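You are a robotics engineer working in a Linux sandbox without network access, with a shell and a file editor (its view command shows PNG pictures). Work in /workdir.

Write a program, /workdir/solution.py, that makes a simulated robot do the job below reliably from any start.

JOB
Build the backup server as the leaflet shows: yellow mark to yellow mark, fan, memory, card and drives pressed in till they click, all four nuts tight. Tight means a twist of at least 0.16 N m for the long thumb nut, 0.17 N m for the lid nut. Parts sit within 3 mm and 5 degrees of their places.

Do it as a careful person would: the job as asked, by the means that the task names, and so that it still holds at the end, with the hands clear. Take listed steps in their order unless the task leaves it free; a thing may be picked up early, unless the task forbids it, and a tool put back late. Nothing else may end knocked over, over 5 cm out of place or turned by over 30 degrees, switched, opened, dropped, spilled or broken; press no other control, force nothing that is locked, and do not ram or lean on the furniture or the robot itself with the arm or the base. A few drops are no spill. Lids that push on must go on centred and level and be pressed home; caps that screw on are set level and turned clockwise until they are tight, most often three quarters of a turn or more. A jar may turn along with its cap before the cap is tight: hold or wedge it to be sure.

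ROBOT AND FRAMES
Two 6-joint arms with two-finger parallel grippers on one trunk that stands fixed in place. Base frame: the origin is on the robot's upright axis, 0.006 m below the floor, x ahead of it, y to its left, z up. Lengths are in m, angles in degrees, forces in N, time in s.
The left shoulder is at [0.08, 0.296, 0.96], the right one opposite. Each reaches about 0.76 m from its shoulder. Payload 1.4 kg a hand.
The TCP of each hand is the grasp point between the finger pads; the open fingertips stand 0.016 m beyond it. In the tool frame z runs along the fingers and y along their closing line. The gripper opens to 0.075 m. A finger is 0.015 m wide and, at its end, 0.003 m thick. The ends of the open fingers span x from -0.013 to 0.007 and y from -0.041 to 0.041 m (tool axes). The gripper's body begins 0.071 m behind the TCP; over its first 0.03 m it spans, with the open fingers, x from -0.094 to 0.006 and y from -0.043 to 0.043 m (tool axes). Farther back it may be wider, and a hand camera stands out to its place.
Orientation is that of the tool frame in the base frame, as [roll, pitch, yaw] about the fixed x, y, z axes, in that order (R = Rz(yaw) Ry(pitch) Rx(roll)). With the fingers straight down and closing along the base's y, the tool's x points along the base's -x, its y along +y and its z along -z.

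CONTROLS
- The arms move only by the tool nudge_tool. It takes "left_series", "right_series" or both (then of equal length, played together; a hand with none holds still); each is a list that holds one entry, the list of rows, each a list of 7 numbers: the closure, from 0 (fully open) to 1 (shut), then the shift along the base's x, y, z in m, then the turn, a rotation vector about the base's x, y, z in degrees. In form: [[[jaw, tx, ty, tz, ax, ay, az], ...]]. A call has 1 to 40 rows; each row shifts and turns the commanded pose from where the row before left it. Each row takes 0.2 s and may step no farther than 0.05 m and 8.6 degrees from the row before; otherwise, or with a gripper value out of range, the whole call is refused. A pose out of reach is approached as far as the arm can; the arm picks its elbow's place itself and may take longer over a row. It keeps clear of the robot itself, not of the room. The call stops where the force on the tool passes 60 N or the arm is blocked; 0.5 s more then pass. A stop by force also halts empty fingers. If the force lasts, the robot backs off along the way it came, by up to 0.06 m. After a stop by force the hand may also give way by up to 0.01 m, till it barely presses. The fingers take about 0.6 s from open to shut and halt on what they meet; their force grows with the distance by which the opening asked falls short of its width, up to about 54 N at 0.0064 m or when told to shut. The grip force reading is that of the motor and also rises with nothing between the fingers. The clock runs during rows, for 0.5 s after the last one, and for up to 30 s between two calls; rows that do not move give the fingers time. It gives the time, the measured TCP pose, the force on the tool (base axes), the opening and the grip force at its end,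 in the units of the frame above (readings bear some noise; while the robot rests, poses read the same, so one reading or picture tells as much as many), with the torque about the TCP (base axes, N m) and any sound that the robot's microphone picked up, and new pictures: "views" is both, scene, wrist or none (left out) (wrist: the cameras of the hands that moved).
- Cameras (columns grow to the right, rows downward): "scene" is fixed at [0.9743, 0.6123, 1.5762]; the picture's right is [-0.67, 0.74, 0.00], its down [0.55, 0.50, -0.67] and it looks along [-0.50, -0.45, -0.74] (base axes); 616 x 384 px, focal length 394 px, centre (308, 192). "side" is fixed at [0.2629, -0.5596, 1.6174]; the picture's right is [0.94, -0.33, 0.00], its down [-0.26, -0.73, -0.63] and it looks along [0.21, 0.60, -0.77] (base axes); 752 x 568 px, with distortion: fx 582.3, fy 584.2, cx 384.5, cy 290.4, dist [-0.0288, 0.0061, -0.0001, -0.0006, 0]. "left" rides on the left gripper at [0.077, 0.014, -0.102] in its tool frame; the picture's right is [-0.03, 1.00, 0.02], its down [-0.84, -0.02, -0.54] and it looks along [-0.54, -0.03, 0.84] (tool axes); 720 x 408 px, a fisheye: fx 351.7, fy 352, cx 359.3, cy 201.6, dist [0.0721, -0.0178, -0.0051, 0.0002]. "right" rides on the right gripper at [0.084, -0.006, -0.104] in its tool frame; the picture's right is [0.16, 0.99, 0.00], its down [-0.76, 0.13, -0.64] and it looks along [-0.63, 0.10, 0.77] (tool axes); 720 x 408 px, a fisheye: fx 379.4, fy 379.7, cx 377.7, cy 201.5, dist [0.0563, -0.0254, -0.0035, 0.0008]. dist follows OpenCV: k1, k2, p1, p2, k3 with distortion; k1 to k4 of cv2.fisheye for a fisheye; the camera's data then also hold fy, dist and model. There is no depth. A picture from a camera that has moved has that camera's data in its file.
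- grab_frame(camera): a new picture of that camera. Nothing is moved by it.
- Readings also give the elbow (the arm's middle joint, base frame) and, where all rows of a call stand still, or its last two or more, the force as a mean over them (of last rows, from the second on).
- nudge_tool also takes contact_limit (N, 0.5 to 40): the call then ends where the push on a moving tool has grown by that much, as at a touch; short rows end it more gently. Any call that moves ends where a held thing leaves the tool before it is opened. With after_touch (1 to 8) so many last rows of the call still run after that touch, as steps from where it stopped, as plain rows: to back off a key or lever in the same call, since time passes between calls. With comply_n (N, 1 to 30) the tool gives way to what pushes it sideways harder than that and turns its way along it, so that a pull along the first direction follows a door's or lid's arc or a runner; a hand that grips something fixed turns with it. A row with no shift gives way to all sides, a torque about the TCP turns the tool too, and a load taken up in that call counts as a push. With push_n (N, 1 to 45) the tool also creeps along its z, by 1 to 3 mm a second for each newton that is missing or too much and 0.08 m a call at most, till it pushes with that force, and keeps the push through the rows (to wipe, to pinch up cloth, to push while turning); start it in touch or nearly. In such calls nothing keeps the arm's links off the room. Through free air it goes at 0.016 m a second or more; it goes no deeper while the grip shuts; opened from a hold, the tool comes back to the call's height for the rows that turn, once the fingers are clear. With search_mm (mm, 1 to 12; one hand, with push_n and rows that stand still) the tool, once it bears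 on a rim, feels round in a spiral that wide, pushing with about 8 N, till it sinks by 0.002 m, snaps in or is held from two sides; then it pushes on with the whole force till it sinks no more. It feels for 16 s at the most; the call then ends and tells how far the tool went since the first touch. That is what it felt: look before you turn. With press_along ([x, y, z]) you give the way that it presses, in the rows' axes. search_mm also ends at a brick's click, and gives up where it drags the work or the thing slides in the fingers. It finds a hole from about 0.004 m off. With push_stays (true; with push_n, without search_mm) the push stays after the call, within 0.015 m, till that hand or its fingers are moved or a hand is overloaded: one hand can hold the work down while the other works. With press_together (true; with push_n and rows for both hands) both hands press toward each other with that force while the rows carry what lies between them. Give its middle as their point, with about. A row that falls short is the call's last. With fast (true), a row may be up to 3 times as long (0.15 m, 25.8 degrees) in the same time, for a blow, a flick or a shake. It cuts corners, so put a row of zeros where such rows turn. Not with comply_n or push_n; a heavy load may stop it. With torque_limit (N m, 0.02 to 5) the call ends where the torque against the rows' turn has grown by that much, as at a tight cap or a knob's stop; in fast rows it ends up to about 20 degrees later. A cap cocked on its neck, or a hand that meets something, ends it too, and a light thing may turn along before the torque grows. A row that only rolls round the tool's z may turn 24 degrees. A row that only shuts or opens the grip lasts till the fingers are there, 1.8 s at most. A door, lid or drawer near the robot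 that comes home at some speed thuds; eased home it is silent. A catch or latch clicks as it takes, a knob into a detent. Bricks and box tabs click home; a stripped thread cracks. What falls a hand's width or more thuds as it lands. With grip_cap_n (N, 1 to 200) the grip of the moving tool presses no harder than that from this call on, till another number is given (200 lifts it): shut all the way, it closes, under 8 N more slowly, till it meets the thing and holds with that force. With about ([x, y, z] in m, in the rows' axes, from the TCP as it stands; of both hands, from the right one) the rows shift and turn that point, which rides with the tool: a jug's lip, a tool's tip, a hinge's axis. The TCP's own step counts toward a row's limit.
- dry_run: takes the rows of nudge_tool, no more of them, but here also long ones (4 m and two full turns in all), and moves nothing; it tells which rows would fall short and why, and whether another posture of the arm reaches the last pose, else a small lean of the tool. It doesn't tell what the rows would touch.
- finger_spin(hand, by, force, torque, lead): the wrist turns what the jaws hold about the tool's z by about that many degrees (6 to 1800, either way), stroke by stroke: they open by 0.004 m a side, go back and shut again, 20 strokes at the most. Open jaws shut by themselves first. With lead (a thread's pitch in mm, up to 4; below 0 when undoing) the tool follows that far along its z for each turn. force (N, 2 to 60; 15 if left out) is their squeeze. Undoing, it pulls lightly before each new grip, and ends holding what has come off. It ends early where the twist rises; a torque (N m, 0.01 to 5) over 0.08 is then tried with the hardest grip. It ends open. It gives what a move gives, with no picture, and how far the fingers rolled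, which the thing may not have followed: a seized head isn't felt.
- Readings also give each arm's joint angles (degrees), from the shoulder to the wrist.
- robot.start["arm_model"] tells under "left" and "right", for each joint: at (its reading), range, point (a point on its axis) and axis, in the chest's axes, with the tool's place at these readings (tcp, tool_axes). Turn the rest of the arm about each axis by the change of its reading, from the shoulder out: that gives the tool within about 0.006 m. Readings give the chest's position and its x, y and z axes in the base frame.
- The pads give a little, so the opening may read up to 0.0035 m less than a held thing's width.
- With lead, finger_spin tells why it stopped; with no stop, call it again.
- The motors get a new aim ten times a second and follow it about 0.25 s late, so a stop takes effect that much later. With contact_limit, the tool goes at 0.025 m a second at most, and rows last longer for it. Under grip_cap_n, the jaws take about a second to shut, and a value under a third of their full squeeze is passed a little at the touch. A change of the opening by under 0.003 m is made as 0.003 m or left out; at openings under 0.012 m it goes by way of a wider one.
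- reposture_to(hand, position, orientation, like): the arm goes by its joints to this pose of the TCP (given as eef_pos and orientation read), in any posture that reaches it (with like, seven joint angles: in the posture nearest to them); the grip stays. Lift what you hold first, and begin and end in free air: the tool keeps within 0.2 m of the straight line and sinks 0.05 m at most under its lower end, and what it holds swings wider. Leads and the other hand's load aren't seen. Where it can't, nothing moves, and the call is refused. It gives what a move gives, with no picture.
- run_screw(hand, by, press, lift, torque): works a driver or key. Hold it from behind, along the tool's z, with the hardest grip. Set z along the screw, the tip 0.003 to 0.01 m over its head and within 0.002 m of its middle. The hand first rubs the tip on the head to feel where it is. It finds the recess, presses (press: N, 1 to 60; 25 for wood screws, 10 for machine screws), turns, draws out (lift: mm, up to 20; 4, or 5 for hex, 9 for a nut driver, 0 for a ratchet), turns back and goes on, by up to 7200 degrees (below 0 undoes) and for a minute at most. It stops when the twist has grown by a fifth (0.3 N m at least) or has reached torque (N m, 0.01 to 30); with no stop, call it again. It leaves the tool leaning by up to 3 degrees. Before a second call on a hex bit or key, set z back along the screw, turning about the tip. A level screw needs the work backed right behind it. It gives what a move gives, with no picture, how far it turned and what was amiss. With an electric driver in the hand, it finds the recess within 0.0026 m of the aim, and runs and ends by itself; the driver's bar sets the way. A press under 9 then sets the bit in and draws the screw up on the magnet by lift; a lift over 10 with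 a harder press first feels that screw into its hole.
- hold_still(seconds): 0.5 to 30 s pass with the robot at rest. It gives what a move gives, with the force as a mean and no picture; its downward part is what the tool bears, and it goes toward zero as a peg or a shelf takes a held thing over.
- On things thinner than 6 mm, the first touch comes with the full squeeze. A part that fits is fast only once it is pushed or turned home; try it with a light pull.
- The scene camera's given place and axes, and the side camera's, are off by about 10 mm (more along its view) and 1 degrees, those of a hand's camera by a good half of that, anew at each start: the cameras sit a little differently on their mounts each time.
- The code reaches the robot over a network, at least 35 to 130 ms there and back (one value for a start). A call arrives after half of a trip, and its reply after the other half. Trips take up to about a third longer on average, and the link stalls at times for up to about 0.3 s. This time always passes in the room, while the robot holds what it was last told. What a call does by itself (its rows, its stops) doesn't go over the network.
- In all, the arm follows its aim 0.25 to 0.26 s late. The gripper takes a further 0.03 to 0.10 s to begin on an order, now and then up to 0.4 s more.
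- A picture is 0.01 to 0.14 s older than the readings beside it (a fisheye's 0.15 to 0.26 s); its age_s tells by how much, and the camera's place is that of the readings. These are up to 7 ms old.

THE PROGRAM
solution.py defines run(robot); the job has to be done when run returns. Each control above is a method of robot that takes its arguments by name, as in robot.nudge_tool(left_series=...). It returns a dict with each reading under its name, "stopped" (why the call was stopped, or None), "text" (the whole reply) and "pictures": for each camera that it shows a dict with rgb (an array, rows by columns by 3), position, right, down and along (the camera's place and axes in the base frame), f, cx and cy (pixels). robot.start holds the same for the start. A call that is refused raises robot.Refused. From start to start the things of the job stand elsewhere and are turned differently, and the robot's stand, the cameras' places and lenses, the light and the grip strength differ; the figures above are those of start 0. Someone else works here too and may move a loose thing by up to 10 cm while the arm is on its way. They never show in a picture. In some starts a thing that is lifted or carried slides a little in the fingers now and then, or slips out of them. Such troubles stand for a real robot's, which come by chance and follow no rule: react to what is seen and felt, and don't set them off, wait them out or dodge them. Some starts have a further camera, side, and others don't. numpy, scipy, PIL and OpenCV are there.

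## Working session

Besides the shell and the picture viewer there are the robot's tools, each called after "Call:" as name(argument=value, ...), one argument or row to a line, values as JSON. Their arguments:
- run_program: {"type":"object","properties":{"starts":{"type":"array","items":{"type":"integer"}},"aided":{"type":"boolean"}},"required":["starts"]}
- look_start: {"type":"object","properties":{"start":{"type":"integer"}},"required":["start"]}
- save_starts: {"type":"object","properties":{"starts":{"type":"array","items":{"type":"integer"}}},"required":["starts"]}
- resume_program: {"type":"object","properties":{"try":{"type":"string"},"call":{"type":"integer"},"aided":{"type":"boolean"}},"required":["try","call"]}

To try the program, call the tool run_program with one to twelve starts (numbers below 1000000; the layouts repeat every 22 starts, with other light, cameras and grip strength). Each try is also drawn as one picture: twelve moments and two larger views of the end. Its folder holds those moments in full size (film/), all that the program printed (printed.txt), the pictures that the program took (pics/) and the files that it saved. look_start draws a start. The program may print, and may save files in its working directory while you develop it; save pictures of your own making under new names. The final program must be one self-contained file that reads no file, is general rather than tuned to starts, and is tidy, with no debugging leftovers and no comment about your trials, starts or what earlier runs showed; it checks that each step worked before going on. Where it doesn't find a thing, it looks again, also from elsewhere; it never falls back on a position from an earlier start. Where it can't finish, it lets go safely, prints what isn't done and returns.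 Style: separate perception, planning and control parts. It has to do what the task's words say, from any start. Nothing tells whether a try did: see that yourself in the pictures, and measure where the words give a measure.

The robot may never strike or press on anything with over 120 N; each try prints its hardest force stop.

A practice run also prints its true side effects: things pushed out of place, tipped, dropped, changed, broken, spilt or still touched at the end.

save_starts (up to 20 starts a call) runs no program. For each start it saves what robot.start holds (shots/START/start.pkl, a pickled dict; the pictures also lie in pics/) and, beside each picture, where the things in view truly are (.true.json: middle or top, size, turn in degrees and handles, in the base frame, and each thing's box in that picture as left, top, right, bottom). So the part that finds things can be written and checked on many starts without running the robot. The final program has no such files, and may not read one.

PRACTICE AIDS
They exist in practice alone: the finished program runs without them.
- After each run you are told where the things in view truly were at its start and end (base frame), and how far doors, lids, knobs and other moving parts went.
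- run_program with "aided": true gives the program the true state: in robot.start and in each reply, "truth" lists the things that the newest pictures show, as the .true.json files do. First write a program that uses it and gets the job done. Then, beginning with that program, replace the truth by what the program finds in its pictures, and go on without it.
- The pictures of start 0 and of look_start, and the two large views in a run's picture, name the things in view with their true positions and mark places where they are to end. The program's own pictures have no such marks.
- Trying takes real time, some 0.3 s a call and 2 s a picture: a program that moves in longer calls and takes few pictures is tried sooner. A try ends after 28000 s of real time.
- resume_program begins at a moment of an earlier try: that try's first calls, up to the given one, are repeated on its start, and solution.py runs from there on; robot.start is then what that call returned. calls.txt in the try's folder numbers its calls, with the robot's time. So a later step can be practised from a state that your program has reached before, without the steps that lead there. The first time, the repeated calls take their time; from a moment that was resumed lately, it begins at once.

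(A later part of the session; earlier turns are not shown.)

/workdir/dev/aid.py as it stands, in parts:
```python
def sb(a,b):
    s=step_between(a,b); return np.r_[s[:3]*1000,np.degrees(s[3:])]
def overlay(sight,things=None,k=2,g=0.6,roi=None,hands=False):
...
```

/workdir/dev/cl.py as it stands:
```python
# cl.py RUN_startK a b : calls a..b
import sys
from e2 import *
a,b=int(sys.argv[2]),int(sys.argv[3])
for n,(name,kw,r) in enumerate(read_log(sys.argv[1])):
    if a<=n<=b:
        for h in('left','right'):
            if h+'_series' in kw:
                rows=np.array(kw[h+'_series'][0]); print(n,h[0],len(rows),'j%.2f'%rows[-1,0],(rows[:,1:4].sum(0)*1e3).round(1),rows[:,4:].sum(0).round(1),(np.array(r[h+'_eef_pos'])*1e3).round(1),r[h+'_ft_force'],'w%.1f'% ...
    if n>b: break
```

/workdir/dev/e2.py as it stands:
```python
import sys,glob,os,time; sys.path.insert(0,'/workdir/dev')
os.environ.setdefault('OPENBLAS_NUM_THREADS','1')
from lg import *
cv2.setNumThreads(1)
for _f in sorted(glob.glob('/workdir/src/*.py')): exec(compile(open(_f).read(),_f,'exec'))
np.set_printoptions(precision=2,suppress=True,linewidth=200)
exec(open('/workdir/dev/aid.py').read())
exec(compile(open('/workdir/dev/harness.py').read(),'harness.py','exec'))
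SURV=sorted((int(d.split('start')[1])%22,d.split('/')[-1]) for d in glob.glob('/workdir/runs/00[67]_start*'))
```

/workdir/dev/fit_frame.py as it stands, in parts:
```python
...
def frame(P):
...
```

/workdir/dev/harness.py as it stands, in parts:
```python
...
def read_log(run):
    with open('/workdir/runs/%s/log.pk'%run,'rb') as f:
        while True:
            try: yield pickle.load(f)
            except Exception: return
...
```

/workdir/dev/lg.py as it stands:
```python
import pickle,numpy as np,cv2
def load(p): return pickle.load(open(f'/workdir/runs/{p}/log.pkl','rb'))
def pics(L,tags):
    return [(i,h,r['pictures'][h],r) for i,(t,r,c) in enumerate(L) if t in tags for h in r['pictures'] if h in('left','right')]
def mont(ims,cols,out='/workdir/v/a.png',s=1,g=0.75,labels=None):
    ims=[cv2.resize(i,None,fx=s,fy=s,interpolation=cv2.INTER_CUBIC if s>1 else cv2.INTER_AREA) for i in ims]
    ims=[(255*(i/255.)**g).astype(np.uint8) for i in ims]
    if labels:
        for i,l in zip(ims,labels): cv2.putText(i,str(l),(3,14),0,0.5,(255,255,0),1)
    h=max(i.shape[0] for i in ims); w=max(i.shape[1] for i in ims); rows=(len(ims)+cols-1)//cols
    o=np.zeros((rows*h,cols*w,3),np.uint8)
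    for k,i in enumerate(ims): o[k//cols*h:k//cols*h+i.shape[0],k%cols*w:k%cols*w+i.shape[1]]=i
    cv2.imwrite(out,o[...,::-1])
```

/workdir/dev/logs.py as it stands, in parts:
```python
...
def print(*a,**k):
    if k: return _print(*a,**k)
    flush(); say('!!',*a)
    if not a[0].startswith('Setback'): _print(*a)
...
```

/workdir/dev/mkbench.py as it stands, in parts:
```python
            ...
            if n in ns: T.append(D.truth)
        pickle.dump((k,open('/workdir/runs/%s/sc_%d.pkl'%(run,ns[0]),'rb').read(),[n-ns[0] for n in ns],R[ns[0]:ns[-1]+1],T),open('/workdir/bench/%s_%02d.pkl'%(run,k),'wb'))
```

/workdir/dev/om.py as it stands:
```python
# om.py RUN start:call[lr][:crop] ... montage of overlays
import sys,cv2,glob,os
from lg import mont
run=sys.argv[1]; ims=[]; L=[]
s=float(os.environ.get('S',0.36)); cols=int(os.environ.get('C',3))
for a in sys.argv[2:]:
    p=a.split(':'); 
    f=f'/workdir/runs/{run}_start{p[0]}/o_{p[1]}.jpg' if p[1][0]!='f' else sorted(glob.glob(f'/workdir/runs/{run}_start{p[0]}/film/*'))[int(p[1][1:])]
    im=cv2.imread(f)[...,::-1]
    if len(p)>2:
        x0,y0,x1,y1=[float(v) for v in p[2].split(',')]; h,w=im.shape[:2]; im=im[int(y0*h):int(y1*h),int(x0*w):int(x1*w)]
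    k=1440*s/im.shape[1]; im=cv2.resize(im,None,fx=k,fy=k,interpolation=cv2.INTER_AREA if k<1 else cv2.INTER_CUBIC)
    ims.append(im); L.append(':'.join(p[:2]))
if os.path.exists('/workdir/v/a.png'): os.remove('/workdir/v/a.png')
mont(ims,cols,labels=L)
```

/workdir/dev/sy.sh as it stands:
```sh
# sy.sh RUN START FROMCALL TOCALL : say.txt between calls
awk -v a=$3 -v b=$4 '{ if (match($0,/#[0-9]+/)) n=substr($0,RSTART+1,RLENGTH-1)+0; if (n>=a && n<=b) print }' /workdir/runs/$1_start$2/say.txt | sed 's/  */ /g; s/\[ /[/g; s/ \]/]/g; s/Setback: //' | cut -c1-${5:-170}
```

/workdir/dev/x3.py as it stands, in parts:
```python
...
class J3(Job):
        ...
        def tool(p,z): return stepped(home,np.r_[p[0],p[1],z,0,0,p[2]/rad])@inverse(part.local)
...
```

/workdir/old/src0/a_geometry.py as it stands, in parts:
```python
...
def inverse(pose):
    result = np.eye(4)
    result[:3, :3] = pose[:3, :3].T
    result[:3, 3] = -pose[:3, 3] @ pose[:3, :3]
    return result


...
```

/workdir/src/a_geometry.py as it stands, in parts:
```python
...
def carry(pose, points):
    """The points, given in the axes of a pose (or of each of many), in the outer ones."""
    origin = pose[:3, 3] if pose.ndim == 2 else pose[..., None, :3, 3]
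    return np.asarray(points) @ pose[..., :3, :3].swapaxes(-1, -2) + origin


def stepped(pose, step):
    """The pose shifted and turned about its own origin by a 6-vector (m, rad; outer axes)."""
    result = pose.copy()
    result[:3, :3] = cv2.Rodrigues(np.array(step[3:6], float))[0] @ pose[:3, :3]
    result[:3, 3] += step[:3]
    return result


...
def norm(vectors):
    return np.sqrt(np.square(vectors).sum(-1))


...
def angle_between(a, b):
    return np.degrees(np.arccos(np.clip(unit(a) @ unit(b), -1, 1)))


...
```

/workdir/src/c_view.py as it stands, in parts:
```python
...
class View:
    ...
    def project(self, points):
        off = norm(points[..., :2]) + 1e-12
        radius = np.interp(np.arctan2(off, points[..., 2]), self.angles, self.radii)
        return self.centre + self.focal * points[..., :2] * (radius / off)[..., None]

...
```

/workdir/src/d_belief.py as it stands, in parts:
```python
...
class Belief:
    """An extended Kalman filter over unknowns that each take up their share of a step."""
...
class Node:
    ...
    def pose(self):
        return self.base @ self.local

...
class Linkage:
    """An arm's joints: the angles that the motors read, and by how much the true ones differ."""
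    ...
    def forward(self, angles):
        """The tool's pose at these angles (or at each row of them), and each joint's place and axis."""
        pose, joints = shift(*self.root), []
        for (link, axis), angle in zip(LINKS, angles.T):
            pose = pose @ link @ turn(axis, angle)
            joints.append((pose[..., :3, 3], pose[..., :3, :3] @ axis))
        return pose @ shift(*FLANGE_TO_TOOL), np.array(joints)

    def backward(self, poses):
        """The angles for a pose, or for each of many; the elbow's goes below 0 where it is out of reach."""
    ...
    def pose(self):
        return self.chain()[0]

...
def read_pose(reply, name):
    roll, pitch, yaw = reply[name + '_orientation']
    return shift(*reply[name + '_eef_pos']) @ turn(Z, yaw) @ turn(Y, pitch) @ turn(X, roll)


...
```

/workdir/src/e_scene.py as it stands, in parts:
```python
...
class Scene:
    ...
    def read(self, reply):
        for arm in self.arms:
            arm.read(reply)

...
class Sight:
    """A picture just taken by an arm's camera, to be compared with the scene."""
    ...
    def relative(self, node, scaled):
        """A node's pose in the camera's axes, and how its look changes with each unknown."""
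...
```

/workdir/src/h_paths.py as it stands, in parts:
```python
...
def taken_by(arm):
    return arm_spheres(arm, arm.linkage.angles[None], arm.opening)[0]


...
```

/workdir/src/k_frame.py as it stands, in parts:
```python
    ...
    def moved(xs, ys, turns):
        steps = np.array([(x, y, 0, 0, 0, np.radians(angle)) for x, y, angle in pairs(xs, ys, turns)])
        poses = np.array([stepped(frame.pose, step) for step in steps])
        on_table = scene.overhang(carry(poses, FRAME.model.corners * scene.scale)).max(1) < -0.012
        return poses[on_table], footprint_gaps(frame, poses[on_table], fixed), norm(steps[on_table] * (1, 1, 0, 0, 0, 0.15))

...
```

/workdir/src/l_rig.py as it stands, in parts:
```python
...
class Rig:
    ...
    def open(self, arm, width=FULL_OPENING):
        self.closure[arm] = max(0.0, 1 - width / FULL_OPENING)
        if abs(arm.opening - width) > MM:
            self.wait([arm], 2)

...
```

View /workdir/v/a.png

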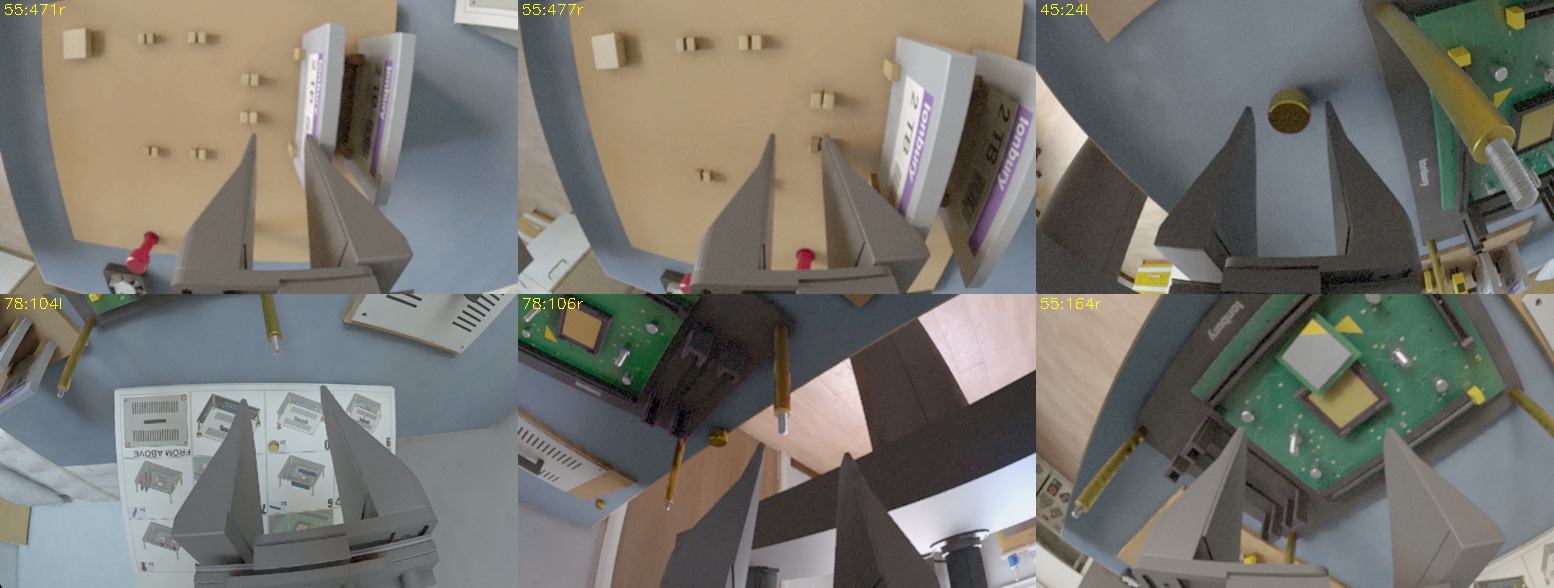

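```bash
cd /workdir/dev; cat > t8.py <<'E'
from e2 import *
for s in (44,45,47,55,78):
    sc=pickle.load(open(sorted(glob.glob('/workdir/runs/016_start%d/sc_*.pkl'%s))[0],'rb')); last=-9
    for a in sc.arms: a.load=None; a.linkage.offsets.values*=0; a.linkage.sag.values*=0
    for n,(name,kw,r) in enumerate(read_log('016_start%d'%s)):
        if 'would meet' in r['text']:
            if n>last+6:
                sc.read(r); A,B=(taken_by(a) for a in sc.arms)
                if s==44: print([l for l in r['text'].split('\n') if 'would meet' in l])
                if 'other arm' in r['text']:
                    d=norm(A[:,None,:3]-B[:,:3])-A[:,None,3]-B[:,3]; i,j=np.unravel_index(d.argmin(),d.shape)
                    print(s,n,'arms gap %.0f'%(1e3*d.min()),(carry(inverse(sc.arms[0].reading),A[i,:3])*1e3).round(),(carry(inverse(sc.arms[1].reading),B[j,:3])*1e3).round(),'flanges %.0f'%(1e3*norm(carry(sc.arms[0].reading,-FLANGE_TO_TOOL)-carry(sc.arms[1].reading,-FLANGE_TO_TOOL))),r['left_ft_force'][2],r['right_ft_force'][2])
                else:
                    a=sc.arms[1]; j=(B[:,0]-B[:,3]+9*(B[:,1]+B[:,3]<-.24)).argmin(); print(s,n,'body',a.linkage.angles.round(),a.reading[:3,3].round(3),B[j].round(3),a.linkage.forward(a.linkage.angles)[1][2,0].round(3))
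            last=n
E
python t8.py; cd ..; sh dev/sy.sh 016 55 132 164; python dev/cl.py 016_start55 143 164 2>/dev/null | grep ' r ' | cut -c1-100; cd dev; python om.py 016 55:143r:.25,0,.75,.6 55:143l:.25,0,.75,.6 55:146r:.25,0,.75,.6
```

```text
['right hand out of reach, approached as far as the arm can: row 4 (row 4: the arm would meet the other arm; short by 0.006 m and 1.0 degrees)']
44 787 arms gap 15 [ 5. 40. 16.] [-35.  34. -82.] flanges 253 0.1 15.3
45 922 body [-29.  -2. 137.  49.   0.  61.] [ 0.21 -0.34  0.81] [ 0.2  -0.25  0.93  0.03] [ 0.07 -0.3   1.22]
47 814 arms gap 20 [ 5. 40. 16.] [ -2.  34. -82.] flanges 270 1.3 15.9
55 241 arms gap 26 [-34. -39. -16.] [-85.  17. -82.] flanges 201 -0.8 -0.1
55 424 arms gap 29 [-18. -38.   4.] [-35.  34. -82.] flanges 241 0.1 15.6
55 458 arms gap 24 [-18. -38.   4.] [-35.  34. -82.] flanges 235 -0.2 12.0
78 37 body [ 73.  55.  42.  80.  15. -86.] [0.29 0.15 0.85] [ 0.13 -0.07  1.11  0.04] [ 0.13 -0.07  1.11]
78 61 body [ 67.  67.  24.  90.  10. -71.] [0.32 0.13 0.82] [ 0.16 -0.06  1.06  0.04] [ 0.16 -0.06  1.06]
78 90 arms gap 57 [ 144.  -64. -396.] [ -48.   11. -239.] flanges 308 1.4 -0.4
 #132 look r:frame 0.78/240 d0.3 l:frame 0.73/243 d0.3 r:proce 0.96/194 d1.0 l:proce 0.86/99 d1.7
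 was [-1.2 -0.3 9.] est [-1.1 -0.1 9.2 -0. 0.3 0.1] true [203.4 -148.4 -1.7 77. 0.]
 strokes 3 z 9.0 9.1 9.1
 #136 look r:frame 0.79/241 d0.4 l:frame 0.75/243 d0.3 r:proce 0.98/194 d1.0 l:proce 0.77/103 d1.2
 was [-1.1 -0.1 9.1] est [-1.1 -0.2 9.2 0.1 0.3 0.] true [203.4 -148.4 -1.7 77. 0.]
 #143 look r:frame 0.74/227 d2.5 l:frame 0.75/233 d1.5 r:proce 0.93/205 d9.1 l:proce 0.81/144 d1.1
* => proce est 2.0 1.2 3.3 true [203.4 -148.4 -1.7 77. 0.] clicks 0
 #146 look r:frame 0.69/259 d5.2 r:proce 0.89/282 d1.6
 #164 look r:frame 0.72/305 d2.1 MISS proce
 strokes 11 z 9.1 9.2 8.9 0.6 0.4 -0.1 0.3 -0.3 0.0 -0.2 0.0
!! the processor has not stayed in its seat.
143 r 1 j0.41 [0. 0. 0.] [0. 0. 0.] [414.1  22.9 788.5] [1.2, 1.8, 6.7] w44.1 
145 r 8 j0.47 [  0.3  -7.  -12.5] [  8.2   7.8 -43. ] [426.8  11.2 787.5] [2.1, -1.0, 9.4] w41.2 
146 r 1 j0.47 [0. 0. 0.] [0. 0. 0.] [426.9  11.1 787.4] [1.7, -0.6, 9.6] w41.2 
147 r 3 j1.00 [0. 0. 0.] [0. 0. 0.] [426.2   5.9 785.8] [0.1, -2.0, 9.3] w0.0 
148 r 3 j1.00 [-17.2   9.4   5.1] [1.2 2.9 1.1] [424.8   7.1 786.4] [3.0, -4.9, 9.0] w0.0 
149 r 3 j1.00 [-15.4  12.8   6.5] [1.5 2.4 1.8] [397.9  27.6 786.8] [-3.0, -5.3, 5.2] w0.0 
150 r 2 j1.00 [12.1 -7.1  6.4] [-0.6 -1.9 -0.7] [399.8  25.9 787.2] [2.5, 1.0, 3.4] w0.0 
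151 r 2 j1.00 [10.1 -5.8  6.2] [-0.5 -1.7 -0.7] [402.1  20.4 787.5] [5.1, 5.5, 0.9] w0.0 
152 r 3 j1.00 [ 7.8 -0.7 -0.9] [ 0.2 -1.4 -0.4] [404.7  15.9 786.4] [-5.5, -2.5, 2.9] w0.0 
153 r 6 j1.00 [-13.  -11.6 -10.7] [-6.   3.1 -2.2] [404.1  12.  786.2] [5.8, 3.4, 3.6] w0.0 
154 r 2 j1.00 [4.6 1.4 1. ] [ 0.9 -0.8  2.5] [404.9  11.6 786.1] [3.4, 2.2, 5.8] w0.0 
155 r 2 j1.00 [2.2 5.  0.1] [ 0.2 -0.1 -0.3] [403.9  12.7 785.6] [-3.4, -3.6, 4.5] w0.0 
156 r 2 j1.00 [-6.9  0.9 -0.4] [ 0.4  0.6 -2.6] [403.4  13.1 786.1] [3.7, 2.3, 5.7] w0.0 
157 r 4 j1.00 [15.2  0.7  1.7] [ 0.2 -2.   1.7] [406.6  11.9 785.6] [-2.5, -1.5, 6.1] w0.0 
158 r 5 j1.00 [-17.    2.7  -1.6] [-0.   2.5  2.5] [403.1  14.  785.9] [-3.0, -3.3, 6.0] w0.0 
159 r 6 j1.00 [ 18.3 -11.    0.2] [-1.1 -2.9 -4.9] [407.   10.4 785.8] [-0.3, 1.1, 5.8] w0.0 
160 r 6 j1.00 [-13.3  15.3   0.9] [1.8 2.  1.6] [404.4  14.5 786.1] [0.3, -1.7, 6.3] w0.0 
161 r 2 j1.00 [ 4.4 -8.7  8.8] [-1.1 -0.3 -0.3] [405.7  10.6 786.8] [-4.4, -2.0, 2.8] w0.0 
162 r 6 j1.00 [ 3.  -2.4 39.3] [-0.3  0.1 -0.2] [402.1   3.6 813.2] [1.1, 0.8, -1.3] w0.0 
163 r 2 j0.00 [0. 0. 0.] [0. 0. 0.] [403.6   3.5 815.8] [-1.9, -0.8, -0.7] w74.8 
164 r 1 j0.00 [0. 0. 0.] [0. 0. 0.] [403.6   3.5 815.8] [-0.9, -1.0, 0.0] w74.8 
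```

View /workdir/v/a.png

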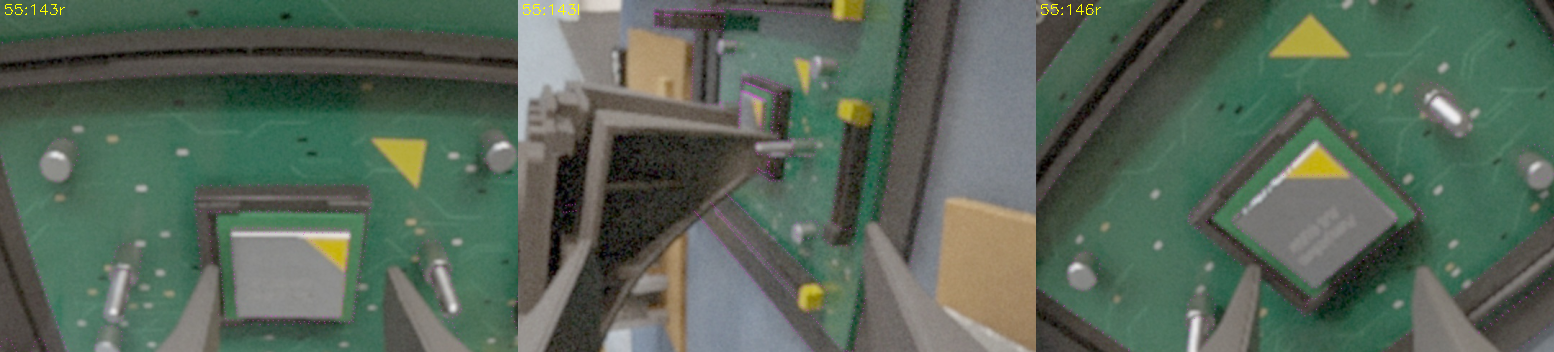

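```bash
cd /workdir/dev; python cl.py 016_start55 96 126 | grep ' r ' | cut -c1-90; cat > t8.py <<'E'
from e2 import *
np.set_printoptions(precision=1,suppress=True,linewidth=200)
ALL={}
for s in (44,45,47,48,53,55,62,78):
    L={h:Linkage(Belief(),k) for h,k in(('left',1),('right',-1))}; S={h:[] for h in L}
    for n,(name,kw,r) in enumerate(read_log('016_start%d'%s)):
        if n==0: C={h:read_pose(r,h) for h in L}
        for h in L:
            if h+'_series' in kw:
                rows=np.array(kw[h+'_series'][0])
                for row in rows: C[h]=stepped(C[h],np.r_[row[1:4],np.radians(row[4:])])
                if r['stopped'] or h+' hand out of' in r['text']: C[h]=read_pose(r,h)
                q=L[h].backward(read_pose(r,h)); S[h].append(np.r_[n,len(rows),L[h].backward(C[h])-q,q,r[h+'_eef_pos'][2],r[h+'_ft_force'][2],norm(rows[:,1:4]).sum()])
    for h in L:
        A=np.array(S[h]); ALL[s,h]=A; F=A[(A[:,1]>=8)&(A[:,14]>.85)&(A[:,16]>.1)&(A[:,10]>20)]
        print(s,h[0],len(F),'med',np.median(F[:,2:8],0),'lo',np.percentile(F[:,2:8],5,axis=0),'hi',np.percentile(F[:,2:8],95,axis=0))
pickle.dump(ALL,open('sag.pkl','wb'))
E
python t8.py
```

```text
96 r 1 j1.00 [0. 0. 0.] [0. 0. 0.] [408.1  19.6 806.4] [0.8, -1.1, 1.6] w35.1 
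97 r 2 j1.00 [  2.4   0.6 -15.9] [-0.3  1.2  0.1] [407.   18.4 789.4] [-8.3, -7.9, -0.6] w
98 r 1 j1.00 [3.9 1.4 2.2] [0.6 0.  0.1] [409.9  18.3 790.1] [4.1, 5.2, -0.3] w35.1 
99 r 1 j1.00 [1.  1.4 1.7] [ 0.3 -0.5 -0. ] [412.5  21.2 790.7] [0.7, 0.7, 0.0] w35.1 
100 r 1 j1.00 [-1.6 -1.6  1.2] [-0.2  0.2 -0. ] [412.2  20.3 790.1] [6.1, 5.7, -0.1] w35.1
101 r 1 j1.00 [0. 0. 0.] [0. 0. 0.] [412.   20.3 789.7] [2.6, 3.0, -0.5] w35.1 
102 r 1 j1.00 [0. 0. 0.] [0. 0. 0.] [412.   20.3 789.7] [2.8, 3.4, 0.5] w35.1 
103 r 1 j1.00 [-0.  -1.1 -5. ] [-0.2  0.  -0.2] [412.2  20.3 789.3] [2.0, 2.6, 0.2] w35.1 
104 r 1 j1.00 [-0.1 -1.2 -4.2] [-0.1  0.  -0.3] [412.3  20.3 789. ] [3.0, 4.1, 3.1] w35.1 
105 r 1 j1.00 [-0.2 -1.2 -3.8] [-0.1 -0.1 -0.2] [412.4  19.8 788.5] [-4.8, -2.8, 4.3] w35.
106 r 1 j1.00 [-0.3 -0.8 -3.3] [-0.2  0.1 -0.1] [412.4  19.9 788.8] [2.6, 2.7, 5.4] w35.1 
107 r 1 j1.00 [0. 0. 0.] [0. 0. 0.] [412.4  19.9 788.7] [1.4, 2.5, 6.0] w35.1 
108 r 1 j1.00 [ 0.1 -1.2 -4.7] [-0.4  0.1 -0.3] [412.5  19.7 788.3] [-0.3, 0.6, 5.4] w35.1
109 r 1 j1.00 [-0.  -1.  -4.2] [-0.3  0.1 -0.1] [412.4  19.9 788.1] [-4.9, -3.0, 5.9] w35.
110 r 1 j1.00 [ 0.  -1.2 -3.9] [-0.2  0.   0.2] [412.5  19.9 787.8] [-3.4, -1.8, 8.2] w35.
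111 r 1 j1.00 [-0.1 -1.2 -3.6] [-0.2  0.   0.2] [412.6  19.9 787.6] [-2.0, 0.7, 11.3] w35.
112 r 1 j1.00 [0. 0. 0.] [0. 0. 0.] [412.5  20.  787.7] [-0.9, 2.3, 9.7] w35.1 
113 r 1 j1.00 [-0.3 -1.1 -4.4] [-0.3  0.   0.1] [412.3  19.9 787.2] [-2.3, 0.7, 11.1] w35.
114 r 1 j1.00 [-0.  -1.1 -4. ] [-0.3  0.   0.1] [412.3  19.9 787. ] [-4.4, -2.1, 12.2] w35
115 r 1 j1.00 [-0.1 -1.1 -3.6] [-0.3 -0.1 -0.3] [412.2  19.9 786.7] [-3.4, -1.6, 14.1] w35
116 r 1 j1.00 [ 0.  -1.1 -3.3] [-0.3 -0.1 -0.3] [412.4  19.7 786.7] [0.9, 2.8, 14.7] w35.1
117 r 1 j1.00 [0. 0. 0.] [0. 0. 0.] [412.4  19.7 786.7] [0.1, 1.9, 15.2] w35.1 
118 r 1 j1.00 [-0.2 -1.3 -4.4] [-0.4 -0.  -0.2] [412.3  19.5 786.2] [-7.8, -5.4, 16.0] w35
119 r 1 j1.00 [-0.1 -1.1 -3.8] [-0.3 -0.1 -0.3] [412.4  19.8 786.2] [-0.7, 2.8, 17.7] w35.
120 r 1 j1.00 [-0.3 -1.4 -3.7] [-0.3  0.1 -0.1] [412.1  19.5 785.6] [-5.5, -2.9, 18.7] w35
121 r 1 j1.00 [ 0.  -1.1 -3.1] [-0.2  0.1 -0. ] [412.2  19.4 785.5] [-4.3, -0.4, 18.4] w35
122 r 3 j1.00 [-0.5 -1.4 -7.3] [-0.2  0.1 -0. ] [412.2  19.5 785.1] [-2.3, 1.5, 22.1] w35.
123 r 2 j1.00 [-4.2 -4.4 -2.7] [-1.1  0.9 -0. ] [412.   19.5 785.1] [0.5, 2.7, 22.2] w35.1
124 r 1 j1.00 [0. 0. 0.] [0. 0. 0.] [412.   19.4 784.9] [-1.4, -0.2, 22.9] w35.1 
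125 r 2 j1.00 [-0.8 -4.2 -0.7] [-0.8  0.3 -0. ] [412.   19.1 784.8] [-4.6, -0.1, 21.8] w35
126 r 1 j1.00 [-0.1 -1.1 -0.2] [-0.2  0.  -0. ] [411.9  19.3 784.6] [-5.6, -1.2, 22.3] w35
44 l 45 med [-0.3 -0.   0.1  0.  -0.1  0.2] lo [ -7.9  -1.1 -17.6  -0.7  -4.1  -0.5] hi [ 0.2 10.2  0.7 10.5  0.5 27.1]
44 r 44 med [-0.  -0.1  0.   0.  -0.2  0.2] lo [-0.5 -1.1 -5.8 -3.4 -7.5 -0.7] hi [2.2 0.8 0.9 2.5 0.4 8.8]
45 l 88 med [-0.1  0.3 -0.2  0.2  0.  -0.3] lo [-0.9 -0.7 -1.4 -0.8 -0.7 -1.4] hi [0.4 1.1 0.9 1.2 0.7 0.4]
45 r 86 med [ 0.3  0.7 -2.9  2.8  0.2  0.2] lo [ -0.2  -0.5 -82.7  -0.2  -1.1 -10.4] hi [24.8 26.4  0.3 62.3 33.4 20.2]
47 l 74 med [-0.2 -0.7  0.8 -0.1 -0.1 -0.3] lo [-0.7 -1.4 -0.3 -1.4 -0.5 -1.2] hi [0.8 0.3 1.9 0.4 0.4 0.4]
47 r 62 med [-0.1  0.2 -0.3  0.1 -0.2  0.1] lo [ -0.6  -0.5 -17.3  -0.4  -6.3  -0.7] hi [0.5 3.7 0.4 7.5 0.3 6.6]
48 l 47 med [-0.3 -0.4  0.3  0.2 -0.  -0.1] lo [-0.8 -1.3 -0.8 -1.1 -0.3 -1. ] hi [0.3 0.4 1.1 0.6 0.6 0.4]
48 r 47 med [-0.  -0.4  0.1  0.  -0.1 -0. ] lo [-0.4 -1.  -0.5 -0.8 -0.4 -0.5] hi [0.3 0.4 1.1 0.5 0.4 0.5]
53 l 53 med [-0.1 -0.4  0.3  0.  -0.1  0.1] lo [-0.5 -1.  -0.2 -0.6 -0.4 -0.5] hi [0.5 0.2 0.8 0.4 0.4 0.6]
53 r 38 med [ 0.3 -0.5  0.3  0.2 -0.2  0.5] lo [-0.2 -1.3 -1.  -0.4 -0.4 -0.2] hi [1.  0.5 1.1 0.9 0.8 1.1]
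55 l 122 med [-0.5  0.   0.2 -0.2 -0.1  0.3] lo [-0.9 -0.9 -0.6 -0.7 -0.5 -0.4] hi [0.1 0.5 1.1 0.3 0.3 0.9]
55 r 124 med [ 0.1  0.2 -5.5  1.7 -0.2  0.5] lo [ -2.5  -2.3 -15.6  -0.5  -5.5  -1.8] hi [3.2 5.3 0.5 9.1 5.7 5.6]
62 l 59 med [-0.   0.2  0.1 -0.2  0.1 -0.1] lo [-0.4 -0.4 -0.7 -2.4 -0.3 -0.8] hi [0.4 1.5 2.  0.5 0.7 0.5]
62 r 58 med [ 0.3 -0.1 -2.   0.7  0.4  0.3] lo [-0.4 -0.9 -7.9 -0.3 -0.5 -1.3] hi [2.1 2.6 0.1 7.4 2.2 2.3]
78 l 88 med [ 0.  -0.2 -0.3  0.3 -0.2  0.1] lo [-0.3 -0.8 -1.1 -0.4 -0.7 -0.6] hi [0.3 0.4 0.5 1.1 0.2 0.7]
78 r 86 med [-0.5  2.4 -5.1  3.  -0.7  0.1] lo [ -4.   -0.5 -26.7  -0.5  -3.6  -2.2] hi [ 3.1 12.4  0.5 18.2  4.9  4.7]
```

```bash
cd /workdir/dev; cat > t8.py <<'E'
from e2 import *
np.set_printoptions(precision=0,suppress=True,linewidth=200)
for s in (44,45,47,55,62,78):
    ev={'left':[],'right':[]}
    for n,(name,kw,r) in enumerate(read_log('016_start%d'%s)):
        if n==0: C={h:read_pose(r,h) for h in ev}
        for h in ev:
            if h+'_series' in kw:
                rows=np.array(kw[h+'_series'][0])
                for row in rows: C[h]=stepped(C[h],np.r_[row[1:4],np.radians(row[4:])])
                gap=sb(read_pose(r,h),C[h]); m=re.search(h+r' hand out of.*?can: (.*?) \(.*?: (.*?); short by ([\d.]+)',r['text'])
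                if r['stopped']: ev[h].append('%d STOP(%s) gap%s'%(n,r['stopped'][28:60],gap[:3])); C[h]=read_pose(r,h)
                elif m: ev[h].append('%d %s/%d %s %s gap%s'%(n,m[1],len(rows),m[2][-12:],m[3],gap[:3]))
                elif ev[h] and len(rows)>=8 and r[h+'_eef_pos'][2]>.88 and abs(r[h+'_ft_force'][2])<5:
                    print(s,h[0],len(ev[h]),' | '.join(ev[h][:3]),'=> free',n,gap); C[h]=read_pose(r,h); ev[h]=[]
E
python t8.py | cut -c1-330
```

```text
44 r 2 787 row 4/7 he other arm 0.006 gap[-52. -52. -85.] | 792 row 1/8 he other arm 0.007 gap[-68. -50. -49.] => free 794 [-47. -15. -22.   1.   9.   2.]
44 r 1 819 row 19/24 he shoulder) 0.007 gap[ 46. -36.   9.] => free 821 [ 46. -34.  12.  -4.  -1. -33.]
44 r 1 883 STOP(): the held thing left the tool;) gap[ 2. -0. -1.] => free 889 [-2. -1.  1.  0. -0. -0.]
44 l 2 922 STOP(: the arm was blocked; the comma) gap[-196.   20. -142.] | 930 STOP(: the force on the tool passed i) gap[-194.   46. -173.] => free 931 [ 6. -0. 21.  3. -3.  1.]
45 r 1 438 STOP(): the arm was blocked (hand on ) gap[ -13.  -51. -204.] => free 444 [-6. -1. 17. -0. -0.  1.]
45 r 3 566 row 3/6 this posture 0.006 gap[ -69.  -47. -157.] | 567 row 4/24 this posture 0.007 gap[-151.  -97. -319.] | 572 row 3/5 this posture 0.009 gap[-179. -120. -336.] => free 593 [ -98.  -58. -181.   25.    0.    9.]
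45 r 1 730 STOP(d): the force on the tool passed) gap[ -22.  -45. -132.] => free 821 [ 2.  3.  8.  1. -0.  1.]
45 r 14 922 row 2/2 robot's body 0.005 gap[-30. -15. -25.] | 923 row 1/7 robot's body 0.007 gap[-67. -30. -52.] | 928 row 1/6 robot's body 0.006 gap[-65. -27. -12.] => free 949 [  -2.   44. -475.   10.  -18.  -12.]
47 r 1 200 STOP(): the held thing left the tool;) gap[ 2. -1.  4.] => free 205 [-1. -0.  2. -0. -0. -1.]
47 r 2 814 row 5/6 he other arm 0.006 gap[-42. -29. -80.] | 819 row 1/6 he other arm 0.006 gap[-61. -15. -49.] => free 821 [-29.   5.   1.   0.   4.   3.]
55 r 16 241 row 1/2 he other arm 0.009 gap[  4.   2. -18.] | 242 row 1/2 he other arm 0.009 gap[  7.   3. -35.] | 243 row 1/2 he other arm 0.007 gap[ 10.   5. -51.] => free 288 [  43.   15. -205.    2.   -1.   -1.]
55 r 10 424 row 6/7 he other arm 0.005 gap[-40. -44. -80.] | 425 row 1/19 he other arm 0.008 gap[-104. -113. -199.] | 426 row 1/25 he other arm 0.008 gap[-193. -208. -348.] => free 491 [ -611.  -612. -1015.    24.  -158.   -40.]
62 r 2 442 STOP(): the force on the tool passed ) gap[-1. -0.  9.] | 504 STOP(): the arm was blocked; the comm) gap[-136.  -89. -139.] => free 510 [ 8.  2. 18. -1.  0.  1.]
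78 r 1 37 row 19/22 robot's body 0.01 gap[-39.  20. -59.] => free 42 [-10.   5. -32.  -0.  -0.   1.]
78 r 1 61 row 33/37 robot's body 0.017 gap[-116.   64.  -58.] => free 66 [-80.  51. -21.  -2.   2.  17.]
78 l 4 90 row 5/7 he other arm 0.008 gap[  3.  -4. -31.] | 91 row 1/3 he other arm 0.01 gap[  5.  -5. -60.] | 92 row 1/3 he other arm 0.01 gap[  7.  -6. -90.] => free 105 [   9.   -7. -115.   -2.    1.   -1.]
78 r 1 182 row 20/20 he shoulder) 0.011 gap[-18.  14. -12.] => free 231 [-11.  12.  -5.   0.   1.   0.]
```

```bash
cd /workdir/dev; python cl.py 016_start55 96 132 | grep ' l '; cat > t8.py <<'E'
from e2 import *
sc=pickle.load(open('/workdir/runs/016_start55/sc_124.pkl','rb'))
A,B=(taken_by(a) for a in sc.arms); d=norm(A[:,None,:3]-B[:,:3])-A[:,None,3]-B[:,3]; i,j=np.unravel_index(d.argmin(),d.shape)
print('arms gap %.0f'%(1e3*d.min()),(carry(inverse(sc.arms[0].tool.pose),A[i,:3])*1e3).round(),(carry(inverse(sc.arms[1].tool.pose),B[j,:3])*1e3).round())
print('left tips in right',(carry(inverse(sc.arms[1].tool.pose)@sc.arms[0].tool.pose,[(0,.039,.016),(0,-.039,.016)])*1e3).round())
print('posts in right',(carry(inverse(sc.arms[1].tool.pose)@sc.frame.pose,np.array([(a*.12,b*.088,.1096 if a==b else .103) for a in SIDES for b in SIDES]+[(-.064,0,.037),(.024,0,.037)])*sc.scale)*1e3).round())
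E
python t8.py; C=2 S=.45 python om.py 016 55:124r 55:124l
```

```text
96 l 1 j0.00 [0. 0. 0.] [0. 0. 0.] [424.5 126.1 821. ] [-4.3, -1.5, 0.9] w75.1 
101 l 1 j0.00 [0. 0. 0.] [0. 0. 0.] [424.4 126.1 821. ] [-3.4, -0.3, 0.3] w75.1 
102 l 1 j0.00 [0. 0. 0.] [0. 0. 0.] [424.4 126.1 821. ] [-3.6, 0.3, 0.4] w75.1 
107 l 1 j0.00 [0. 0. 0.] [0. 0. 0.] [424.4 126.1 821. ] [-3.8, -0.3, 1.4] w75.1 
112 l 1 j0.00 [0. 0. 0.] [0. 0. 0.] [424.4 126.1 821. ] [-2.6, -0.4, 0.9] w75.1 
117 l 1 j0.00 [0. 0. 0.] [0. 0. 0.] [424.4 126.1 821. ] [-3.2, -1.2, 0.1] w75.1 
124 l 1 j0.00 [0. 0. 0.] [0. 0. 0.] [424.4 126.1 821. ] [-3.2, -0.3, 1.3] w75.1 
128 l 1 j0.00 [0. 0. 0.] [0. 0. 0.] [424.4 126.1 821. ] [-4.3, -1.1, 0.4] w75.1 
132 l 1 j0.00 [0. 0. 0.] [0. 0. 0.] [424.5 126.  821. ] [-2.8, -1.0, 1.0] w75.1 
arms gap 42 [  3. -38.  18.] [-20.  35. -77.]
left tips in right [[ -6. 122.  -0.]
 [-27.  93. -69.]]
posts in right [[ -93. -134.  -55.]
 [  73. -133.  -75.]
 [ -93.   94.  -48.]
 [  71.   95.  -81.]
 [  -0.   41.    0.]
 [   0.  -42.    0.]]
```

View /workdir/v/a.png

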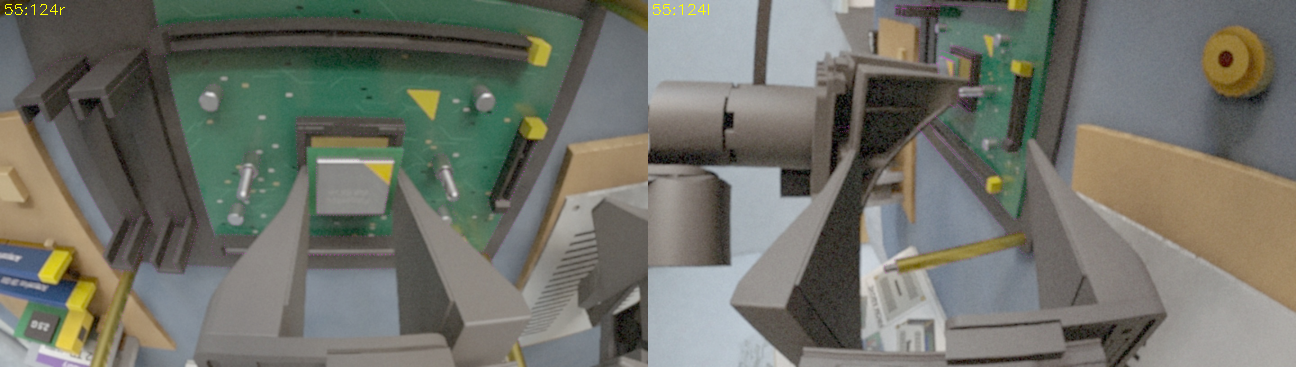

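```bash
cd /workdir/dev; sh sy.sh 016 55 34 96 | grep -v checkp | cut -c1-110 | head -28; cat > t8.py <<'E'
from e2 import *
last=None
for n,(name,kw,r) in enumerate(read_log('016_start55')):
    if n>70: break
    x=[(t['centre'],t['tilt'],t['yaw']) for t in r.get('truth') or [] if t['name']=='lid nut' and t['centre'][1]<.25]
    if x and x!=last: print(n,x); last=x
import json,collections
c=collections.defaultdict(set)
for f in glob.glob('/workdir/shots/*/pics/*.true.json'):
    T=json.load(open(f)); T=T if isinstance(T,list) else T['things']
    for t in T:
        if t['name'] in('lid nut','processor','processor fan','heat sink','server lid') and t.get('tilt',0)>3: c[t['name']].add((int(f.split('/')[3]),t['tilt']))
for k,v in c.items(): print(k,sorted(v))
print(len(glob.glob('/workdir/shots/*')))
E
python t8.py; ls ../runs/016_start55/o_[3-6]?[lr].jpg | sed 's/.*o_//' | tr '\n' ' '
```

```text
* survey #34 scale 0.950
* STEP f 
* pick #34 nut l(lean 0 off 0 wedge 0) slant 1
 #37 look l:nut 0.71/99 d4.5
 #43 look l:nut 0.94/98 d2.0
 miss [-0.3 -0.7 -0.3 -0. 0.1 -0.1]
 width 19.7/20.7 53.8
 #50 look l:nut 0.89/85 d0.5
 in hand [0. -0. -0.6 -1.1 3.1 0.]
 #52 look l:frame 0.81/304 d3.4
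 #53 look l:nut 0.88/87 d0.7
 #61 look MISS nut
* set down #61 [0.39 0.2 0.76] off [-0. -0. -2.] (2, 0, 6)
 #64 look l:frame 0.76/415 d3.3
 #66 look r:frame 0.71/309 d2.4
 #81 look l:frame 0.70/378 d4.0
 #83 look r:frame 0.78/298 d3.5
* slid #84 [0.52 -0. -83.42] [0.4 -0.01 -95.42] off [4. 4. 3.]
* STEP 0 processor
* pick #84 proce r(lean 10 off 1 wedge 0) slant 9
 #86 look r:proce 0.94/230 d4.2
 #89 look r:proce 0.88/250 d0.7
 miss [-0. 0.4 0.3 0.2 -0. 0.2]
 width 35.1/35.2 10.3
 #93 look r:proce 0.89/221 d1.7
 in hand [0.6 0.3 -2.4 -0.2 -0.4 0.2]
 vantage True el 22 d 0.25 apart 71 cpu 0.1
 #96 look r:frame 0.79/240 d3.6 l:frame 0.83/272 d3.8 r:proce 0.88/211 d0.2 l:proce 0.83/139 d2.1
0 [([0.357, 0.135, 0.757], 0, 153.0)]
49 [([0.357, 0.135, 0.788], 0, 153.0)]
51 [([0.401, 0.197, 0.791], 4, -118.0)]
54 [([0.406, 0.199, 0.776], 7, -116.0)]
55 [([0.404, 0.2, 0.772], 6, -117.0)]
56 [([0.403, 0.199, 0.771], 6, -117.0)]
57 [([0.405, 0.199, 0.765], 7, -117.0)]
58 [([0.403, 0.199, 0.765], 6, -117.0)]
heat sink [(6, 7), (8, 9), (15, 7), (16, 6)]
processor fan [(7, 16), (15, 7), (17, 8)]
lid nut [(12, 85)]
24
37l.jpg 43l.jpg 50l.jpg 52l.jpg 53l.jpg 61l.jpg 64l.jpg 66r.jpg 
```

```bash
cd /workdir/dev; python cl.py 016_start55 47 61; python om.py 016 55:53l 55:61l 55:93r:.25,0,.75,.6
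```

```text
47 l 1 j0.51 [-1.4  0.4  0.4] [ 0.1  0.3 -0.1] [354.7 120.1 767.9] [3.5, -3.1, -0.8] w37.1 
48 l 3 j1.00 [0. 0. 0.] [0. 0. 0.] [355.3 121.1 767.8] [0.0, -0.5, 0.2] w19.7 
49 l 6 j1.00 [ 1.   0.7 36.1] [-0.  -0.   0.1] [355.5 122.2 799.7] [-0.4, 0.2, -2.4] w19.7 
50 l 1 j1.00 [0. 0. 0.] [0. 0. 0.] [355.6 122.1 799.6] [-0.2, -0.1, -1.4] w19.7 
51 l 16 j1.00 [46.4 70.7 -2.5] [-6.8 -2.3 88.7] [402.  191.7 801.4] [-0.6, -0.3, 0.1] w19.7 
52 l 1 j1.00 [0. 0. 0.] [0. 0. 0.] [402.  191.6 801.3] [-1.2, -0.7, 0.2] w19.7 
53 l 1 j1.00 [0. 0. 0.] [0. 0. 0.] [402.  191.6 801.3] [-0.2, -1.0, 0.4] w19.7 
54 l 2 j1.00 [  1.6  -0.6 -17.1] [ 1. -2.  1.] [406.  191.3 786.5] [1.5, 0.8, 0.7] w19.7 
55 l 1 j1.00 [-2.4 -0.4 -2.1] [ 0.5  0.3 -0.6] [403.8 191.6 782.6] [-0.8, 0.7, 0.2] w19.7 
56 l 1 j1.00 [-0.2 -0.7  1.8] [ 0.  -0.2 -0.4] [403.2 190.8 782.4] [2.2, 0.3, -0.4] w19.7 
57 l 4 j1.00 [  0.3   0.1 -10.2] [-0.2 -0.  -0.2] [404.2 190.4 775.5] [0.8, 0.1, 1.2] w19.7 
58 l 1 j1.00 [ 0.7 -0.5  3.3] [ 0.2 -0.2 -0.1] [403.2 190.5 776.1] [-3.7, 2.6, -0.8] w19.7 
59 l 2 j0.50 [0. 0. 0.] [0. 0. 0.] [403.1 191.2 776.1] [-1.7, 1.0, 0.3] w37.7 
60 l 6 j0.50 [-4.4  0.  39.3] [ 0.1  0.4 -0.3] [397.7 191.  812.6] [-0.2, -0.2, -0.6] w37.7 
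61 l 1 j0.50 [0. 0. 0.] [0. 0. 0.] [397.7 191.  812.5] [0.3, 0.8, -0.9] w37.7 
```

View /workdir/v/a.png

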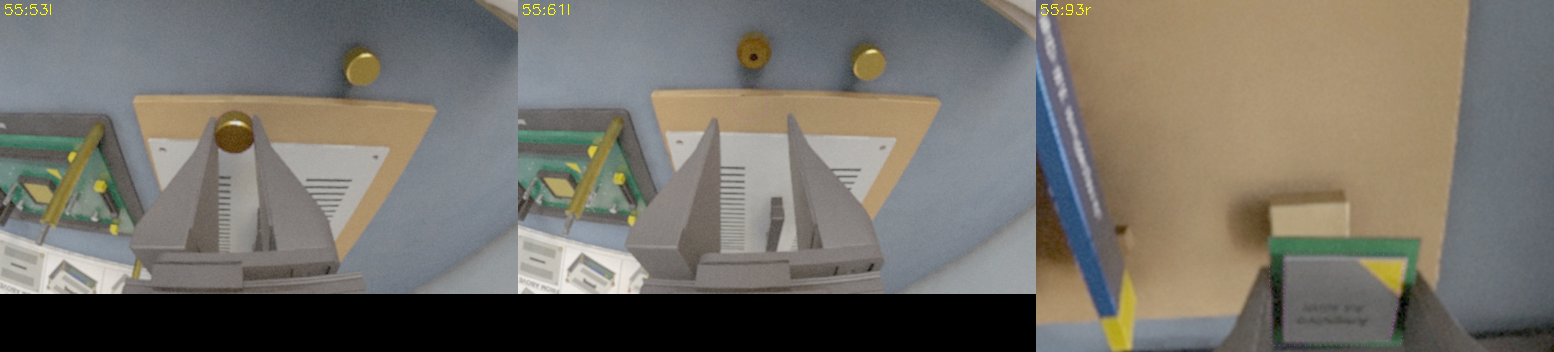

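```bash
cd /workdir/dev; cat > moved.py <<'E'
# moved.py RUN starts.. : jumps of things (truth) that are far from any hand
import sys
from e2 import *
for s in sys.argv[2:]:
    K={}; o=[]
    for n,(name,kw,r) in enumerate(read_log('%s_start%s'%(sys.argv[1],s))):
        for t in r.get('truth') or []:
            if t['name'].endswith('board') or 'leaflet' in t['name']:
                key=t['name'][:5]+'LR'[t['centre'][1]<0.02]; c=np.array(t['centre'])
                if key in K and norm(K[key][1]-c)>.008: o.append('%s #%d-%d %s'%(key,K[key][0],n,((c-K[key][1])*1e3).round().astype(int)))
                elif key in K: c=K[key][1]
                K[key]=n,c
    print(s,*o[:7],sep='; ')
E
python moved.py 016 44 47 48 53 62 78; cat > rp.py <<'E'
# replay helpers
from e2 import *
def reply(run,n):
    for k,(name,kw,r) in enumerate(read_log(run)):
        if k==n: return r
def sights(run,n):
    sc=pickle.load(open('/workdir/runs/%s/sc_%d.pkl'%(run,n),'rb')); r=reply(run,n)
    return sc,[Sight(sc,a,r['pictures'][a.name]) for a in sc.arms if a.name in r['pictures']],r
def crop(si,th,R=70,k=3):
    im=overlay(si,[th],k=k); c=(si.view.project(carry(inverse(si.arm.camera.pose),th.middle))*k).astype(int); R*=k
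    return im[max(c[1]-R,0):c[1]+R,max(c[0]-R,0):c[0]+R].copy()
E
cat > t8.py <<'E'
from rp import *
ims=[]
for run,n,kind in ('016_start62',325,FAN),('016_start62',373,FAN),('016_start62',388,MEMORY),('016_start78',338,THUMB_NUT):
    sc,(si,),r=sights(run,n); th=min((p for p in sc.parts if p.kind is kind and p.found),key=lambda p:norm(p.middle-si.arm.tool.pose[:3,3]))
    f,g=si.fit(th),si.fit(th,AT_REST); print(n,'%.2f %d %.2f'%(f.score,f.count,g.score),'tilt',angle_between(th.pose[:3,2],Z).round(),(th.pose[2,3]-sc.table.pose[2,3]).round(4),sb(si.relative(th,1)[0],g.pose).round())
    ims.append(crop(si,th,62))
mont(ims,4)
E
rm ../v/a.png; python t8.py
```

```text
44; serveR #692-693 [-15  13   0]; serveR #754-755 [-8  1  0]; serveR #793-795 [  42 -159    0]; serveR #855-856 [-7 -4  0]; serveR #856-857 [-8 -1 14]; serveR #858-859 [-190  122   58]; serveR #864-865 [0 3 8]
47; serveR #35-35 [289 229 120]; serveR #35-36 [-289 -229 -120]; serveR #36-36 [289 229 120]; serveR #36-37 [-289 -229 -120]; serveR #67-68 [289 229 120]; serveR #69-70 [-289 -229 -120]; serveR #88-89 [289 229 120]
48
53; serveR #41-42 [309 252 120]; serveR #43-44 [-309 -252 -120]; serveR #531-531 [309 252 120]; serveR #531-532 [-311 -251 -120]; serveR #532-532 [311 251 120]; serveR #532-533 [-311 -251 -120]; serveR #534-534 [311 251 120]
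62; serveR #68-69 [302 263 119]; serveR #70-71 [-302 -263 -119]; serveR #77-78 [302 263 119]; serveR #84-85 [-302 -263 -119]; serveR #390-390 [302 263 119]; serveR #390-391 [-303 -263 -119]; serveR #509-509 [303 263 119]
78; serveR #154-156 [ 41 -66   0]; serveR #389-390 [ -3 -12   0]
325 0.45 185 0.37 tilt 1.0 0.0004 [ 0.  1.  4.  1. -3. -1.]
373 0.46 186 0.46 tilt 3.0 0.0014 [ 1.  1.  1. -1.  2.  2.]
388 0.27 86 0.45 tilt 1.0 0.035 [ 3.  4. -0.  7.  5.  4.]
338 0.50 115 0.51 tilt 0.0 0.0053 [  1.   5.   2. -16.   3.  -3.]
```

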